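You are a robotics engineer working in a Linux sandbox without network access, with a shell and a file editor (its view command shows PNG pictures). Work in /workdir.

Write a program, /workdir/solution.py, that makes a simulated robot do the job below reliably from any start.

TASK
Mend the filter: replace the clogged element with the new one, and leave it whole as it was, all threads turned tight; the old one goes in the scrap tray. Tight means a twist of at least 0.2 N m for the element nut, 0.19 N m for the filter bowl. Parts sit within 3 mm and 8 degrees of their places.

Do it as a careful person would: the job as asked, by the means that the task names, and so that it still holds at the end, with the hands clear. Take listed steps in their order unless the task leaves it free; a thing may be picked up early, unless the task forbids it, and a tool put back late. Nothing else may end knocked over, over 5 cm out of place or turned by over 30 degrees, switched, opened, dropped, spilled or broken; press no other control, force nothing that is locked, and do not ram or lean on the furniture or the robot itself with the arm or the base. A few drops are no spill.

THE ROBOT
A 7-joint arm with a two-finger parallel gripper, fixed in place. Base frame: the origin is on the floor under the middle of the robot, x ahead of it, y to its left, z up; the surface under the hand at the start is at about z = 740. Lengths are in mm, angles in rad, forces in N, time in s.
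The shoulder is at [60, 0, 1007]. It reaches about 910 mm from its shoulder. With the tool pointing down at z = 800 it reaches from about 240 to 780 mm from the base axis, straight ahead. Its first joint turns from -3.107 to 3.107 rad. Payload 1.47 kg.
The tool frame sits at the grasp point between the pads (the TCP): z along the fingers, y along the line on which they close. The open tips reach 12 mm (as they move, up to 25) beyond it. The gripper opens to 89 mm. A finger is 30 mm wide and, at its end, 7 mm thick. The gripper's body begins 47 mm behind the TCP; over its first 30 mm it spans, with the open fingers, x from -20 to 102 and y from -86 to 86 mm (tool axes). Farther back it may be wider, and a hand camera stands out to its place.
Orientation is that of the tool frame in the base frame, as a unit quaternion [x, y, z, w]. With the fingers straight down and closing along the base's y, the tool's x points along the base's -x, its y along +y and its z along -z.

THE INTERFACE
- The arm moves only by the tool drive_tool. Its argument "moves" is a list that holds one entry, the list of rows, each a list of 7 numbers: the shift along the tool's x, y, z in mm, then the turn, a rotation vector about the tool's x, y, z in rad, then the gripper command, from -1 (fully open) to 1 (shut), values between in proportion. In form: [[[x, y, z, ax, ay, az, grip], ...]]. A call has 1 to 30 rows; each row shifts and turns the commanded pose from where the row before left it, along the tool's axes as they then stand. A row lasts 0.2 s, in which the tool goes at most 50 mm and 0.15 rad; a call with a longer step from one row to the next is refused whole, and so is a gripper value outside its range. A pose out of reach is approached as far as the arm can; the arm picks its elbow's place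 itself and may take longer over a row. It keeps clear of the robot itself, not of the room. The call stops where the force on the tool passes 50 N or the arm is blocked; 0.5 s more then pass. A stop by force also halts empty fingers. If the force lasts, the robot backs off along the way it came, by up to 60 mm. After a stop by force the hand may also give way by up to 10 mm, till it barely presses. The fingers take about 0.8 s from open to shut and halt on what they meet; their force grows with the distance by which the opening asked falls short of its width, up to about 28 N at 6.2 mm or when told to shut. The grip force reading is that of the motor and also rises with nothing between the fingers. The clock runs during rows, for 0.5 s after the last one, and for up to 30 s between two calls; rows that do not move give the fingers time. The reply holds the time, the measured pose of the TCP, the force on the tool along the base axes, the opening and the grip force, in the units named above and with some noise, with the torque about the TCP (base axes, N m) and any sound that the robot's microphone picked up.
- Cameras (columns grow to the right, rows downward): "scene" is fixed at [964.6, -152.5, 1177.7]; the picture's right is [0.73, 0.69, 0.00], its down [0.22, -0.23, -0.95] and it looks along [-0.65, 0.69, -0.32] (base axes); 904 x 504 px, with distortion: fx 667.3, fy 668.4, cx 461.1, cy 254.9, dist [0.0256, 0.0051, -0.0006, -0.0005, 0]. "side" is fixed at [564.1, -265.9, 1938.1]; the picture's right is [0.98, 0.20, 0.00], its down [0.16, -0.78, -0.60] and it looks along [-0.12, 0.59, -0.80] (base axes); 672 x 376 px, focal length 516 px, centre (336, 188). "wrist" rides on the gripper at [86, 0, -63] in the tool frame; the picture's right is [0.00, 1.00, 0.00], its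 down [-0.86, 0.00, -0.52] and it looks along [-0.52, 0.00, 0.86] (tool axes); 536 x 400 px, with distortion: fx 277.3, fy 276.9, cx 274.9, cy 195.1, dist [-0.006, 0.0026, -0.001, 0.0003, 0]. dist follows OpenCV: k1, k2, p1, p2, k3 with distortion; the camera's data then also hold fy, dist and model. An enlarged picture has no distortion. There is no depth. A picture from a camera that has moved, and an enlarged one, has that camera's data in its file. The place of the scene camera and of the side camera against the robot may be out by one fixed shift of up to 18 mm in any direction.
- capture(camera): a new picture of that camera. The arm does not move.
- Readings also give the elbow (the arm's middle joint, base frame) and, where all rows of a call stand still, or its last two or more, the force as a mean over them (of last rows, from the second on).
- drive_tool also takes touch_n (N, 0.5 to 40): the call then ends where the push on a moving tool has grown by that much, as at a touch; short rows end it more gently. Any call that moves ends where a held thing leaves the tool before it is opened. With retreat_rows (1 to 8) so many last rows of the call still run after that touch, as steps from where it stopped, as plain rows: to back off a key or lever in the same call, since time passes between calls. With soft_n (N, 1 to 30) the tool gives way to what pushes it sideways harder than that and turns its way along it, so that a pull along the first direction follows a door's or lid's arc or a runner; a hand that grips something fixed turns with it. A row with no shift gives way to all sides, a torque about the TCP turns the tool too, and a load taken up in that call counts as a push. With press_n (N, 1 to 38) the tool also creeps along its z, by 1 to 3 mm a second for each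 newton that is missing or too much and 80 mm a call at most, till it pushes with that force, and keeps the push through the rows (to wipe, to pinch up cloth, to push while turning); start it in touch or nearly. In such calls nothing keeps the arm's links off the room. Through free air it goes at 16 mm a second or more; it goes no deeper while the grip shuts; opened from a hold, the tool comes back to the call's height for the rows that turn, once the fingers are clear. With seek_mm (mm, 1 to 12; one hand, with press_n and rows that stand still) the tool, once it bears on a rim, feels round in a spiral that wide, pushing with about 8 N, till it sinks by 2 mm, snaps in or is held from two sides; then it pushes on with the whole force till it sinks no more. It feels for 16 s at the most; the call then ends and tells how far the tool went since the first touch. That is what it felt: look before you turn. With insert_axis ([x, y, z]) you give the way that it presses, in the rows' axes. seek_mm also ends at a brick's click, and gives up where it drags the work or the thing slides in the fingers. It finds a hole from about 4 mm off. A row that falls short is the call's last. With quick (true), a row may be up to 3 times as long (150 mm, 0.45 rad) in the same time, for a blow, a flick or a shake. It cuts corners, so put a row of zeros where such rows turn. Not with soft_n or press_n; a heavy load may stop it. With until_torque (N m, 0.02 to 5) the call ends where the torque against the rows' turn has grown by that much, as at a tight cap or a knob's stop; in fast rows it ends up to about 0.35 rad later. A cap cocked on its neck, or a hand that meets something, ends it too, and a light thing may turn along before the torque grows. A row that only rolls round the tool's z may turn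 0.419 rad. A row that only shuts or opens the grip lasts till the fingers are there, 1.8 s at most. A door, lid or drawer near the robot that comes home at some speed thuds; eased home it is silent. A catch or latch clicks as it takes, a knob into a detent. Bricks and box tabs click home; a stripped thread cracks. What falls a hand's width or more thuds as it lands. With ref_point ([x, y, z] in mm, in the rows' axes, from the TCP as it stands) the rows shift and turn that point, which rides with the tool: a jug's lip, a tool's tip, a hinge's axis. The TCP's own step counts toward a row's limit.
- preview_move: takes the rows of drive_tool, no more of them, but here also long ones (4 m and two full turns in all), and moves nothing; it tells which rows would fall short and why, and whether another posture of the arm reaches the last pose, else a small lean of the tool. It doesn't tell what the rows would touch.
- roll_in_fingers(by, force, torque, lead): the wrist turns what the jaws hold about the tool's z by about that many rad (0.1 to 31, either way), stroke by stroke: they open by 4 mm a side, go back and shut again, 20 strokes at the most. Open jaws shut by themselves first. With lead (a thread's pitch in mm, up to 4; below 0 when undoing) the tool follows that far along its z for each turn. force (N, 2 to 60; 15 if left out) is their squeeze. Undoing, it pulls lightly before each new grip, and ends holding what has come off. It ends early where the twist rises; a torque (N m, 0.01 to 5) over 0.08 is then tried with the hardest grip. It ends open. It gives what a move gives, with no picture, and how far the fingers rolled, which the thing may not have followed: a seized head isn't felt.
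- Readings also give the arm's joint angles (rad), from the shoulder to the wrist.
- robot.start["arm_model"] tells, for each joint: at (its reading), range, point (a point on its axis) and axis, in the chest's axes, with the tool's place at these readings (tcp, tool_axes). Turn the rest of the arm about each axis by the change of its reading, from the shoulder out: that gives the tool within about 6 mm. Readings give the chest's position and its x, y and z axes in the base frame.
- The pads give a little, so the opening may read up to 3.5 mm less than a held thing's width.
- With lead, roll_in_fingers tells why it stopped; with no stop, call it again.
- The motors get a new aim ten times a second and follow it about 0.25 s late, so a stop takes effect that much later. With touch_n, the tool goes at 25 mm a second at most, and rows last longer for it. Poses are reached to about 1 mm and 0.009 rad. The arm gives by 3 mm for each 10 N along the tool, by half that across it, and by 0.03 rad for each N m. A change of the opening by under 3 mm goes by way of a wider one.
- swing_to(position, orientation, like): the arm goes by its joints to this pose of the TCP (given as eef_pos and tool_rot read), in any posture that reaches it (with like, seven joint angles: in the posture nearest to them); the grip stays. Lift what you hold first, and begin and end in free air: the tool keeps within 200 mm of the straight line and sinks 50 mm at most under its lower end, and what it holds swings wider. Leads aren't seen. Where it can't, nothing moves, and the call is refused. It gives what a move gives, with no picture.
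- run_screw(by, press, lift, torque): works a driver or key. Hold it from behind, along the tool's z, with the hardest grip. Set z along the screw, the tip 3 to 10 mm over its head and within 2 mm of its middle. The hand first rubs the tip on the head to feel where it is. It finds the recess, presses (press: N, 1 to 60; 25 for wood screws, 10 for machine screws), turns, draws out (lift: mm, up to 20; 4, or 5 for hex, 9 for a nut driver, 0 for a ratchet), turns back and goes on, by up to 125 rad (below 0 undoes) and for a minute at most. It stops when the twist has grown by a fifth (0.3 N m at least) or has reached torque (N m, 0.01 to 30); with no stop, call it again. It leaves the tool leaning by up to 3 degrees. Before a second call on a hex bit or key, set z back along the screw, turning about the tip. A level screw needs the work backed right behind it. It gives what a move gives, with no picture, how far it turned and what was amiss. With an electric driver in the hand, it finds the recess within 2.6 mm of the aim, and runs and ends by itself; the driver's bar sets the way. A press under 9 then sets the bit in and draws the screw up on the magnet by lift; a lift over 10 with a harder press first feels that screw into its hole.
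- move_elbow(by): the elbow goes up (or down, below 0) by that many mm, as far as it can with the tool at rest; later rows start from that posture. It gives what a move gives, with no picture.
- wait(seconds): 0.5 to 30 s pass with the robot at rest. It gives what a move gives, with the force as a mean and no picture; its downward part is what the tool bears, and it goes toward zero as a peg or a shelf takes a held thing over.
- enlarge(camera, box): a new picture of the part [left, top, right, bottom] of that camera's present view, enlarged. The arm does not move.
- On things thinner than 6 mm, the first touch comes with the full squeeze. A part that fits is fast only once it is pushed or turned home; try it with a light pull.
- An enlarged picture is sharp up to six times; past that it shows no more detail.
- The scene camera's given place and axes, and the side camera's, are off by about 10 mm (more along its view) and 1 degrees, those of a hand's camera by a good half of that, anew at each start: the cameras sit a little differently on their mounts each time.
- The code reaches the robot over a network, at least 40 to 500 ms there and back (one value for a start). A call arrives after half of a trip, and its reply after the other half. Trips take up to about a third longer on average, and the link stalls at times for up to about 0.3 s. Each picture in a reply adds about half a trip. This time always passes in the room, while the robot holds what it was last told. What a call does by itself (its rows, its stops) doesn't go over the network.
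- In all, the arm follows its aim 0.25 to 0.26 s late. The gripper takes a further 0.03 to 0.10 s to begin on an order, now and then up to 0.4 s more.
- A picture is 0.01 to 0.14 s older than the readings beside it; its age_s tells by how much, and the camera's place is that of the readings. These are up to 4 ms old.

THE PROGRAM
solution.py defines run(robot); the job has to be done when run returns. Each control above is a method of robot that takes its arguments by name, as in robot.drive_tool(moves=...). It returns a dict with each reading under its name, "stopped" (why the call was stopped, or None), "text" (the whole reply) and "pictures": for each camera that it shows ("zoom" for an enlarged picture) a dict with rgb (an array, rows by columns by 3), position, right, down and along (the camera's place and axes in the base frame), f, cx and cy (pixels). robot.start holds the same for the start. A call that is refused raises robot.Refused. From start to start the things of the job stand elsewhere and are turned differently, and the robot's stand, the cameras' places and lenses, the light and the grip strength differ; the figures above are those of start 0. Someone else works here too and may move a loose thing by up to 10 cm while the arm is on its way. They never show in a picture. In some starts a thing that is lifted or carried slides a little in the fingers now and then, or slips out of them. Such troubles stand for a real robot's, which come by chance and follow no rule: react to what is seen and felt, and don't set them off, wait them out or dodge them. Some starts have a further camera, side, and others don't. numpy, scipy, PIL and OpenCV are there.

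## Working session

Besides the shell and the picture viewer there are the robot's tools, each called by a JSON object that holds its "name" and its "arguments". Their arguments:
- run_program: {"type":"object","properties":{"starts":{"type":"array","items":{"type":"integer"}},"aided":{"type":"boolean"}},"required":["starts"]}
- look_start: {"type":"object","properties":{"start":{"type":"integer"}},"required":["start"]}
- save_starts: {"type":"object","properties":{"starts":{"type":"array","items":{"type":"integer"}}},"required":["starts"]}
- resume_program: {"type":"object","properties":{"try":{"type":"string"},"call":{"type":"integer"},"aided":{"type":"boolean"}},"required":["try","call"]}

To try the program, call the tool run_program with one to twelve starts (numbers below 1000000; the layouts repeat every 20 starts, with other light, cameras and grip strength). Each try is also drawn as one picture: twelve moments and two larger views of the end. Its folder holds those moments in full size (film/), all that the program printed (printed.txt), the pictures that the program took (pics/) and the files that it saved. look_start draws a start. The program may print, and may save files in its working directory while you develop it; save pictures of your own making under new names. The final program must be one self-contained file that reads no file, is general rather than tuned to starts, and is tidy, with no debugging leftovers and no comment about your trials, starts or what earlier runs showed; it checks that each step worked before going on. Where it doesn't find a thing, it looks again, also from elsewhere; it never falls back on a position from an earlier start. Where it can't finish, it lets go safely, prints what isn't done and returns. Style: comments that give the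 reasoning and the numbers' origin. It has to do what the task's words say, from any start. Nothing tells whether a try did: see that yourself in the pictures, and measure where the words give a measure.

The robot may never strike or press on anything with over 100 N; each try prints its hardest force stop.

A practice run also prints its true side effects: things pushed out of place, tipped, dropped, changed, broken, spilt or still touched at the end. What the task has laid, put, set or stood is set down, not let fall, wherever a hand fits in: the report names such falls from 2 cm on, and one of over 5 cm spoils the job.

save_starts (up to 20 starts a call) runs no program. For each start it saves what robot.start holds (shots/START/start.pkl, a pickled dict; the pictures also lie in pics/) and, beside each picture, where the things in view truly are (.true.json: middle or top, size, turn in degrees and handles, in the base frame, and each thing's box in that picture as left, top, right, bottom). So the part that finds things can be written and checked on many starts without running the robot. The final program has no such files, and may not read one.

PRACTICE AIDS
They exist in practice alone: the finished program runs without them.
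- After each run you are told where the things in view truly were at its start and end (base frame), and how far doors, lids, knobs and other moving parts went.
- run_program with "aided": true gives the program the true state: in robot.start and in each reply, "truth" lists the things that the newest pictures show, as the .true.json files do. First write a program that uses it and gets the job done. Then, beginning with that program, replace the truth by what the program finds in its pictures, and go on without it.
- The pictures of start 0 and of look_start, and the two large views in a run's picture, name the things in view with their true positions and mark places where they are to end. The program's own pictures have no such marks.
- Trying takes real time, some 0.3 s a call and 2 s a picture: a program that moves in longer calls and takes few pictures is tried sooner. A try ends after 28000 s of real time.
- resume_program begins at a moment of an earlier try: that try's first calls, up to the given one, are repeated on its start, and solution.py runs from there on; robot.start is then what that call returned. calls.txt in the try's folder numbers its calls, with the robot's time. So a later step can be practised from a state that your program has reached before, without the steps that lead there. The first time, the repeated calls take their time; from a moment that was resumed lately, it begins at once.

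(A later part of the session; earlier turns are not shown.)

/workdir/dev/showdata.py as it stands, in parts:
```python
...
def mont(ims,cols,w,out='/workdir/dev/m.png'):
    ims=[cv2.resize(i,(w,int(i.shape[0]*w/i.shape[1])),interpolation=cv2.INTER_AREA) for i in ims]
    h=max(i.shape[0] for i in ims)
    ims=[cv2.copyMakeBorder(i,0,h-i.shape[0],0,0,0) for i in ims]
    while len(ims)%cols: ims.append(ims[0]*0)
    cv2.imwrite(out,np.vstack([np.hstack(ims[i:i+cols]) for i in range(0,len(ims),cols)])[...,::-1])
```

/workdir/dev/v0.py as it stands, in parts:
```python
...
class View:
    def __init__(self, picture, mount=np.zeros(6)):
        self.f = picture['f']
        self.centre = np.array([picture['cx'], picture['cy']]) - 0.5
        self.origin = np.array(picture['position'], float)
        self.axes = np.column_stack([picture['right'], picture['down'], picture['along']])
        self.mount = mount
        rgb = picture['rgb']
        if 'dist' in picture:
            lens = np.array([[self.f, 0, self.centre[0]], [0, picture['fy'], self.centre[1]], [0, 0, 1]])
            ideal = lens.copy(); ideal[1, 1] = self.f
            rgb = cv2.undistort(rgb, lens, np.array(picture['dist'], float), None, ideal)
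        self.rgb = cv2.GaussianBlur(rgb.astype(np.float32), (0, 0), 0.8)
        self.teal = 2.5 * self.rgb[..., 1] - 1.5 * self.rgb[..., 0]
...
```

```bash
cd /workdir; cat > src/a_head.py <<'E'
"""Mend the filter: bowl off, nut off, old element to the scrap tray, new element on, nut and bowl tight.

Things are found by their outlines against the teal table. The filter itself serves to calibrate the
hand camera, every approach is guarded by touch, and every step is checked by the finger opening, the
height of contact or the twist at the wrist. Units are mm, rad, N and N m.
"""
from dataclasses import dataclass

import cv2
import numpy as np
from scipy.ndimage import distance_transform_edt, map_coordinates
from scipy.optimize import least_squares
from scipy.spatial.transform import Rotation


class Failed(Exception):
    """A step cannot be done."""


class Slipped(Exception):
    """The held part has left the fingers."""

E
cat > src/b_shapes.py <<'E'

# ---------------------------------------------------------------- the things of the job

def rings(*radius_height):
    """Corner points of a round body, from (radius, height) pairs."""
    angle = np.linspace(0, 2 * np.pi, 48, endpoint=False)
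    return np.vstack([np.c_[r * np.cos(angle), r * np.sin(angle), np.full(48, z)] for r, z in radius_height])


def grid(*axes):
    """All combinations of the given coordinates, one to a row."""
    return np.stack(np.meshgrid(*axes, indexing='ij'), axis=-1).reshape(-1, len(axes)).astype(float)


def placed(points, pose):
    """A thing's points in the base frame; a pose is (x, y, z, yaw) of the middle of its foot."""
    c, s = np.cos(pose[3]), np.sin(pose[3])
    return points @ np.array([[c, s, 0], [-s, c, 0], [0, 0, 1]]) + pose[:3]


@dataclass(eq=False)
class Thing:
    name: str
    body: np.ndarray            # corners of its convex shape
    rim: np.ndarray             # corners of the piece that shows crisp edges; glossy flanks mirror the table
    pose: np.ndarray = None     # where it was last seen on the table, None while it is elsewhere

    @property
    def height(self):
        return self.body[:, 2].max()

    @property
    def radius(self):
        return np.hypot(*self.body[:, :2].T).max()


@dataclass(eq=False)
class Part(Thing):
    width: float = 0            # where the fingers hold it
    hold: float = 0             # TCP above its foot when held; the shut tips reach 25 mm past the TCP
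    seat: float = 0             # its foot above the table when it is home on the filter
    pitch: float = 0            # of its thread, if it has one
    entry: float = 0            # its foot above the table where that thread begins
    twist: float = 0            # what the task calls tight
    lying: bool = False


# Sizes were measured on the parts, by touch and from the hand camera's pictures.
PLATE = grid((-84.8, 84.8), (-51.85, 51.85), (0, 13.2))
TRAY = grid((-75, 75), (-55, 55), (0, 30))
BOWL = rings((28.5, 0), (27.3, 71), (17.5, 90))
CAP = rings((27.3, 68.5), (27.3, 71))
NUT = rings((13.3, 0), (13.3, 15))
NUT_FACE = rings((12.9, 15))
ELEMENT = rings((14.75, 0), (14.9, 37.4))
STUD_TIP = 94       # above the table
TRAY_FLOOR = 4

E
cat > src/c_vision.py <<'E'

# ---------------------------------------------------------------- pictures

class View:
    """One picture, free of distortion. mount is the camera's error: a shift (mm) and a turn (mrad)."""

    def __init__(self, picture, mount=(0,) * 6):
        self.f = picture['f']
        self.centre = np.array([picture['cx'], picture['cy']]) - 0.5    # pixel i spans i to i + 1
        self.origin = np.array(picture['position'], float)
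        self.axes = np.column_stack([picture['right'], picture['down'], picture['along']])
        self.mount = np.array(mount, float)
        rgb = picture['rgb']
        if 'dist' in picture:
            lens, ideal = (np.array([[self.f, 0, self.centre[0]], [0, fy, self.centre[1]], [0, 0, 1]])
                           for fy in (picture.get('fy', self.f), self.f))
            rgb = cv2.undistort(rgb, lens, np.array(picture['dist'], float), None, ideal)
        red, green, _ = cv2.split(cv2.GaussianBlur(rgb.astype(np.float32), (0, 0), 0.8))
        # The table is greener and brighter than any part, so this always rises outward across an outline.
        self.contrast = 2.5 * green - 1.5 * red
        # Green over red ignores shade: about 0.3 on the table, 0 on grey, -0.4 on brown, -1 on the tray.
        self.hue = np.log((green + 6) / (red + 6))
        teal = self.hue >= min(0.18, np.percentile(self.hue, 90))
        self.table = (self.hue > np.median(self.hue[teal]) - 0.13) & (green > 0.4 * np.median(green[teal]))
        self.red = self.hue < -0.6

    def local(self, points):
        turn = cv2.Rodrigues(self.mount[3:] / 1000)[0]
        return ((points - self.origin) @ self.axes - self.mount[:3]) @ turn

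    def project(self, points):
        q = self.local(points)
        return self.centre + self.f * q[..., :2] / np.maximum(q[..., 2:], 1)

    def scale(self, point):
        """Pixels to a millimetre at that point."""
        return self.f / max(self.local(point)[2], 1)

    def lookup(self, mask, pixels):
        """The mask's values at these pixels, False outside the picture."""
        u, v = np.moveaxis(np.rint(pixels).astype(int), -1, 0)
        rows, columns = mask.shape
        return mask[v.clip(0, rows - 1), u.clip(0, columns - 1)] & (u >= 0) & (u < columns) & (v >= 0) & (v < rows)

    def shows(self, points):
        return self.lookup(np.broadcast_to(True, self.table.shape), self.project(points))

    def silhouette(self, shape, pose):
        mask = np.zeros(self.table.shape, np.uint8)
        return cv2.fillConvexPoly(mask, cv2.convexHull(self.project(placed(shape, pose)).astype(np.int32)), 1) > 0

    def outline(self, shape, pose, count):
        """Evenly spread points of the shape that form its outline here, and the outward normals in the picture."""
        pixels = self.project(placed(shape, pose))
        order = cv2.convexHull(pixels.astype(np.float32), returnPoints=False)[:, 0]
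        order = np.append(order, order[0])
        sides = np.diff(pixels[order], axis=0)
        run = np.r_[0, np.cumsum(np.hypot(*sides.T))]
        at = (np.arange(count) + 0.5) / count * run[-1]
        points = np.column_stack([np.interp(at, run, shape[order, k]) for k in range(3)])
        sides = sides[np.searchsorted(run, at) - 1]
        return points, sides[:, ::-1] * [1, -1] / np.hypot(*sides.T)[:, None]

    def edges(self, shape, pose, reach):
        """Outline points with the edge pixel found within reach (mm) of each, its normal, and their share of all."""
        points, normals = self.outline(shape, pose, 96)
        raised = points[:, 2] > 1       # the foot is blurred by its own shadow
        points, normals = points[raised], normals[raised]
        pixels = self.project(placed(points, pose))
        reach = np.ceil(reach * self.scale(placed(shape, pose).mean(axis=0))) + 1
        steps = np.arange(-reach, reach + 0.1, 0.5)
        lines = pixels[:, None] + steps[:, None] * normals[:, None]
        along = normals[:, None, ::-1] * [-1, 1]
        profile = np.mean([map_coordinates(self.contrast, (lines + k * along).T[::-1], order=1, cval=np.nan).T
                           for k in (-1.5, 0, 1.5)], axis=0)
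        rise = np.nan_to_num(profile[:, 2:] - profile[:, :-2])
        peak = rise.argmax(axis=1).clip(1, rise.shape[1] - 2)
        a, b, c = (rise[np.arange(len(peak)), peak + k] for k in (-1, 0, 1))
        shift = steps[peak + 1] + 0.25 * np.clip((a - c) / np.minimum(a - 2 * b + c, -1e-6), -1, 1)
        clear = b > 4                   # grey levels to a pixel; grain stays below that
        return points[clear], (pixels + shift[:, None] * normals)[clear], normals[clear], 1 / max(len(peak), 1)

    def misfit(self, edges, pose):
        """How far (mm) the outline at this pose lies outside each of the edges."""
        points, pixels, normals, _ = edges
        world = placed(points, pose)
        return np.sum((self.project(world) - pixels) * normals, axis=1) * self.local(world)[:, 2] / self.f

    def agreement(self, shape, pose, tolerance=0.4):
        """The share of the outline that has an edge within the tolerance (mm)."""
        edges = self.edges(shape, pose, 3 * tolerance)
        return np.sum(np.abs(self.misfit(edges, pose)) < tolerance) * edges[3]


def search(view, shape, yaws, coloured, spots, z):
    """Rough poses, best first, with the thing's colour just inside its outline and table just outside.

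    spots are the middles of 48 mm tiles; within a tile the outline is only shifted, not drawn anew.
    """
    step = np.clip(np.ptp(shape[:, 1]) / 12, 2.4, 6)
    offsets = grid(*[np.arange(-24 + step / 2, 24, step)] * 2, (0,))
    matches = []
    for spot in spots:
        middle = np.r_[spot, z + shape[:, 2].mean()]
        if not view.shows(middle + offsets).any():
            continue
        shifts = view.project(middle + offsets) - view.project(middle)
        margin = max(step * view.scale(middle), 2)
        best = (0, None)
        for yaw in yaws:
            pose = np.r_[spot, z, yaw]
            points, normals = view.outline(shape, pose, 40)
            pixels = view.project(placed(points, pose)) + shifts[:, None]
            # The narrow margin centres the match, the wide one forgives the grid's coarseness.
            score = np.mean([view.lookup(coloured, pixels - k * margin * normals)
                             & view.lookup(view.table, pixels + k * margin * normals) for k in (0.6, 1.6)], axis=(0, 2))
            if score.max() > best[0]:
                best = (score.max(), pose + np.r_[offsets[score.argmax()], 0])
        if best[0] > 0.4:       # things partly hidden by another still reach this
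            matches.append(best)
    return sorted(matches, key=lambda match: -match[0])


def fit(sights, values, reaches, prior):
    """Adjust values until outlines lie on the pictures' edges, looking less far (mm) in each round.

    sights(values) lists (view, shape, pose). prior is the spread expected of each value; it only
    matters for what the pictures leave open.
    """
    first = values = np.array(values, float)
    for reach in reaches:
        found = [view.edges(shape, pose, reach) for view, shape, pose in sights(values)]
        width = max(reach / 6, 0.12)    # edges further off than this count less and less

        def residuals(trial):
            misfits = [view.misfit(edges, pose) for (view, _, pose), edges in zip(sights(trial), found)]
            return np.concatenate(misfits + [0.1 * (trial - first) / prior])

        values = least_squares(residuals, values, loss='cauchy', f_scale=width, x_scale=prior).x
    return values


def fit_pose(view, shape, pose, reaches=(6, 3, 1.5, 1)):
    """Refine place and yaw of a thing whose height is known; also gives the agreement reached."""
    def posed(values):
        return pose + np.insert(values, 2, 0)

    pose = posed(fit(lambda values: [(view, shape, posed(values))], np.zeros(3), reaches, np.array([10, 10, 0.1])))
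    return pose, view.agreement(shape, pose)

E
cat > dev/t1.py <<'E'
import sys,pickle,json,time
exec(''.join(open(f'src/{n}.py').read() for n in ('a_head','b_shapes','c_vision')))
np.set_printoptions(precision=1,suppress=True,linewidth=200)
spots=grid(np.arange(-200,900,48),np.arange(-800,900,48)); r=np.hypot(spots[:,0]-60,spots[:,1]); spots=spots[(r>200)&(r<800)]
for s in range(20):
    P=pickle.load(open(f'shots/{s}/start.pkl','rb'))['pictures']
    T={t['name']:t for c in ('scene','side','wrist') for t in json.load(open(f'shots/{s}/pics/000_{c}.true.json'))['things'] if 'centre' in t}
    out=[]
    for cam in ('scene','side'):
        v=View(P[cam]); t0=time.time()
        for name,sh,yaws,col in (('filter head',PLATE,np.arange(0,np.pi,np.pi/20),~v.table&~v.red),('scrap tray',TRAY,np.arange(0,np.pi,np.pi/20),v.red),('new element',ELEMENT,[0],~v.table&~v.red)):
            m=search(v,sh,yaws,col,spots,740); c=np.array(T[name]['centre'][:2])
            good=[x for x in m if np.hypot(*(x[1][:2]-c))<70]; bad=[x for x in m if np.hypot(*(x[1][:2]-c))>=70]
            out.append(f"{good[0][0]:.2f}/{np.hypot(*(good[0][1][:2]-c)):3.0f}" if good else '   --   '); out[-1]+=f" ({bad[0][0]:.2f})" if bad else ' (    )'
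        out.append(f'{time.time()-t0:.1f}s |')
    print(f'{s:2}',*out)
E
python dev/t1.py
```

```text
 0 0.85/ 27 (0.42) 0.81/ 33 (    ) 0.96/ 31 (0.44) 14.8s | 0.81/ 18 (    )    --    (    ) 1.00/ 16 (0.68) 15.8s |Traceback (most recent call last):
  File "/workdir/dev/t1.py", line 12, in <module>
    m=search(v,sh,yaws,col,spots,740); c=np.array(T[name]['centre'][:2])
                                                  ~^^^^^^
KeyError: 'scrap tray'
```

```bash
cd /workdir; python - <<'E'
s=open('src/c_vision.py').read()
s=s.replace("""        if not view.shows(middle + offsets).any():
            continue
        shifts = view.project(middle + offsets) - view.project(middle)
        margin = max(step * view.scale(middle), 2)
""","""        pixels = view.project(middle + offsets)
        if not (view.shows(pixels) & ~view.lookup(view.table, pixels)).any():
            continue
        shifts = pixels - view.project(middle)
        margin = max(step * view.scale(middle), 2)
""")
s=s.replace("""    def shows(self, points):
        return self.lookup(np.broadcast_to(True, self.table.shape), self.project(points))

""","")
s=s.replace("(view.shows(pixels) & ~view.lookup(view.table, pixels)).any()","view.lookup(covered, pixels).any()")
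s=s.replace("    matches = []\n    for spot","    covered = ~view.table\n    matches = []\n    for spot")
open('src/c_vision.py','w').write(s)
s=open('dev/t1.py').read()
s=s.replace("if 'centre' in t}","}").replace("T[name]['centre'][:2]","T[name].get('centre',T[name].get('top'))[:2]")
open('dev/t1.py','w').write(s)
E
python dev/t1.py
```

```text
 0 0.85/ 27 (0.42) 0.81/ 33 (    ) 0.96/ 31 (0.44) 9.5s | 0.81/ 18 (    )    --    (    ) 1.00/ 16 (0.68) 8.4s |
 1 0.88/ 12 (0.41) 0.69/ 18 (    ) 0.97/  9 (0.44) 5.9s | 0.84/ 18 (    ) 0.56/ 30 (    ) 0.96/ 12 (0.50) 5.4s |
 2 0.74/ 36 (    ) 0.61/ 38 (    ) 0.90/ 30 (0.51) 6.3s | 0.76/ 22 (    ) 0.76/ 24 (    ) 0.99/ 22 (0.45) 5.5s |
 3 0.81/ 18 (0.56) 0.55/ 31 (    ) 0.99/ 22 (    ) 11.7s | 0.82/ 31 (0.51) 0.46/ 47 (    ) 1.00/ 29 (0.51) 19.3s |
 4 0.79/  4 (0.49) 0.64/ 16 (    ) 0.69/  5 (0.41) 7.8s | 0.70/ 21 (0.45) 0.50/ 23 (    ) 0.96/ 21 (0.50) 15.2s |
 5    --    (0.56)    --    (    )    --    (0.61) 7.3s | 0.78/ 16 (    ) 0.50/ 19 (    ) 0.97/ 19 (    ) 6.2s |
 6 0.85/ 29 (0.49) 0.59/ 50 (    ) 0.99/ 30 (    ) 9.9s | 0.82/ 18 (0.69) 0.61/ 21 (    )    --    (0.78) 11.5s |
 7 0.82/ 25 (    ) 0.53/ 28 (    ) 0.97/ 23 (    ) 7.9s | 0.88/  7 (    ) 0.69/  8 (    ) 0.88/ 10 (0.47) 7.5s |
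 8 0.76/ 36 (0.47) 0.70/ 64 (0.44) 0.97/ 44 (0.45) 9.0s | 0.88/ 13 (0.51) 0.50/ 12 (    ) 1.00/ 13 (0.46) 12.0s |Traceback (most recent call last):
  File "/workdir/dev/t1.py", line 12, in <module>
    m=search(v,sh,yaws,col,spots,740); c=np.array(T[name].get('centre',T[name].get('top'))[:2])
                                                  ~^^^^^^
KeyError: 'scrap tray'
```

```bash
cd /workdir; cat > dev/t2.py <<'E'
import sys,pickle,json,time
exec(''.join(open(f'src/{n}.py').read() for n in ('a_head','b_shapes','c_vision')))
sys.path.insert(0,'dev'); from showdata import mont
ims=[]
for s,cam in ((5,'scene'),(8,'scene'),(3,'wrist')):
    P=pickle.load(open(f'shots/{s}/start.pkl','rb'))['pictures']; v=View(P[cam])
    T={t['name']:t for c in ('scene','side','wrist') for t in json.load(open(f'shots/{s}/pics/000_{c}.true.json'))['things']}
    a=P[cam]['rgb'].copy(); b=a.copy(); b[v.table]=(0,160,0); b[v.red]=(255,0,255)
    for name,sh in (('filter head',PLATE),('scrap tray',TRAY),('new element',ELEMENT)):
        t=T[name]; pose=np.r_[t.get('centre',t.get('top'))[:2],740,np.radians(t['yaw'])]
        for q in v.project(placed(v.outline(sh,pose,40)[0],pose)): cv2.circle(a,tuple(q.astype(int)),1,(255,255,0),-1)
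    ims+=[a,b]
mont(ims,2,800)
E
python dev/t2.py
```

```text
(no output)
```

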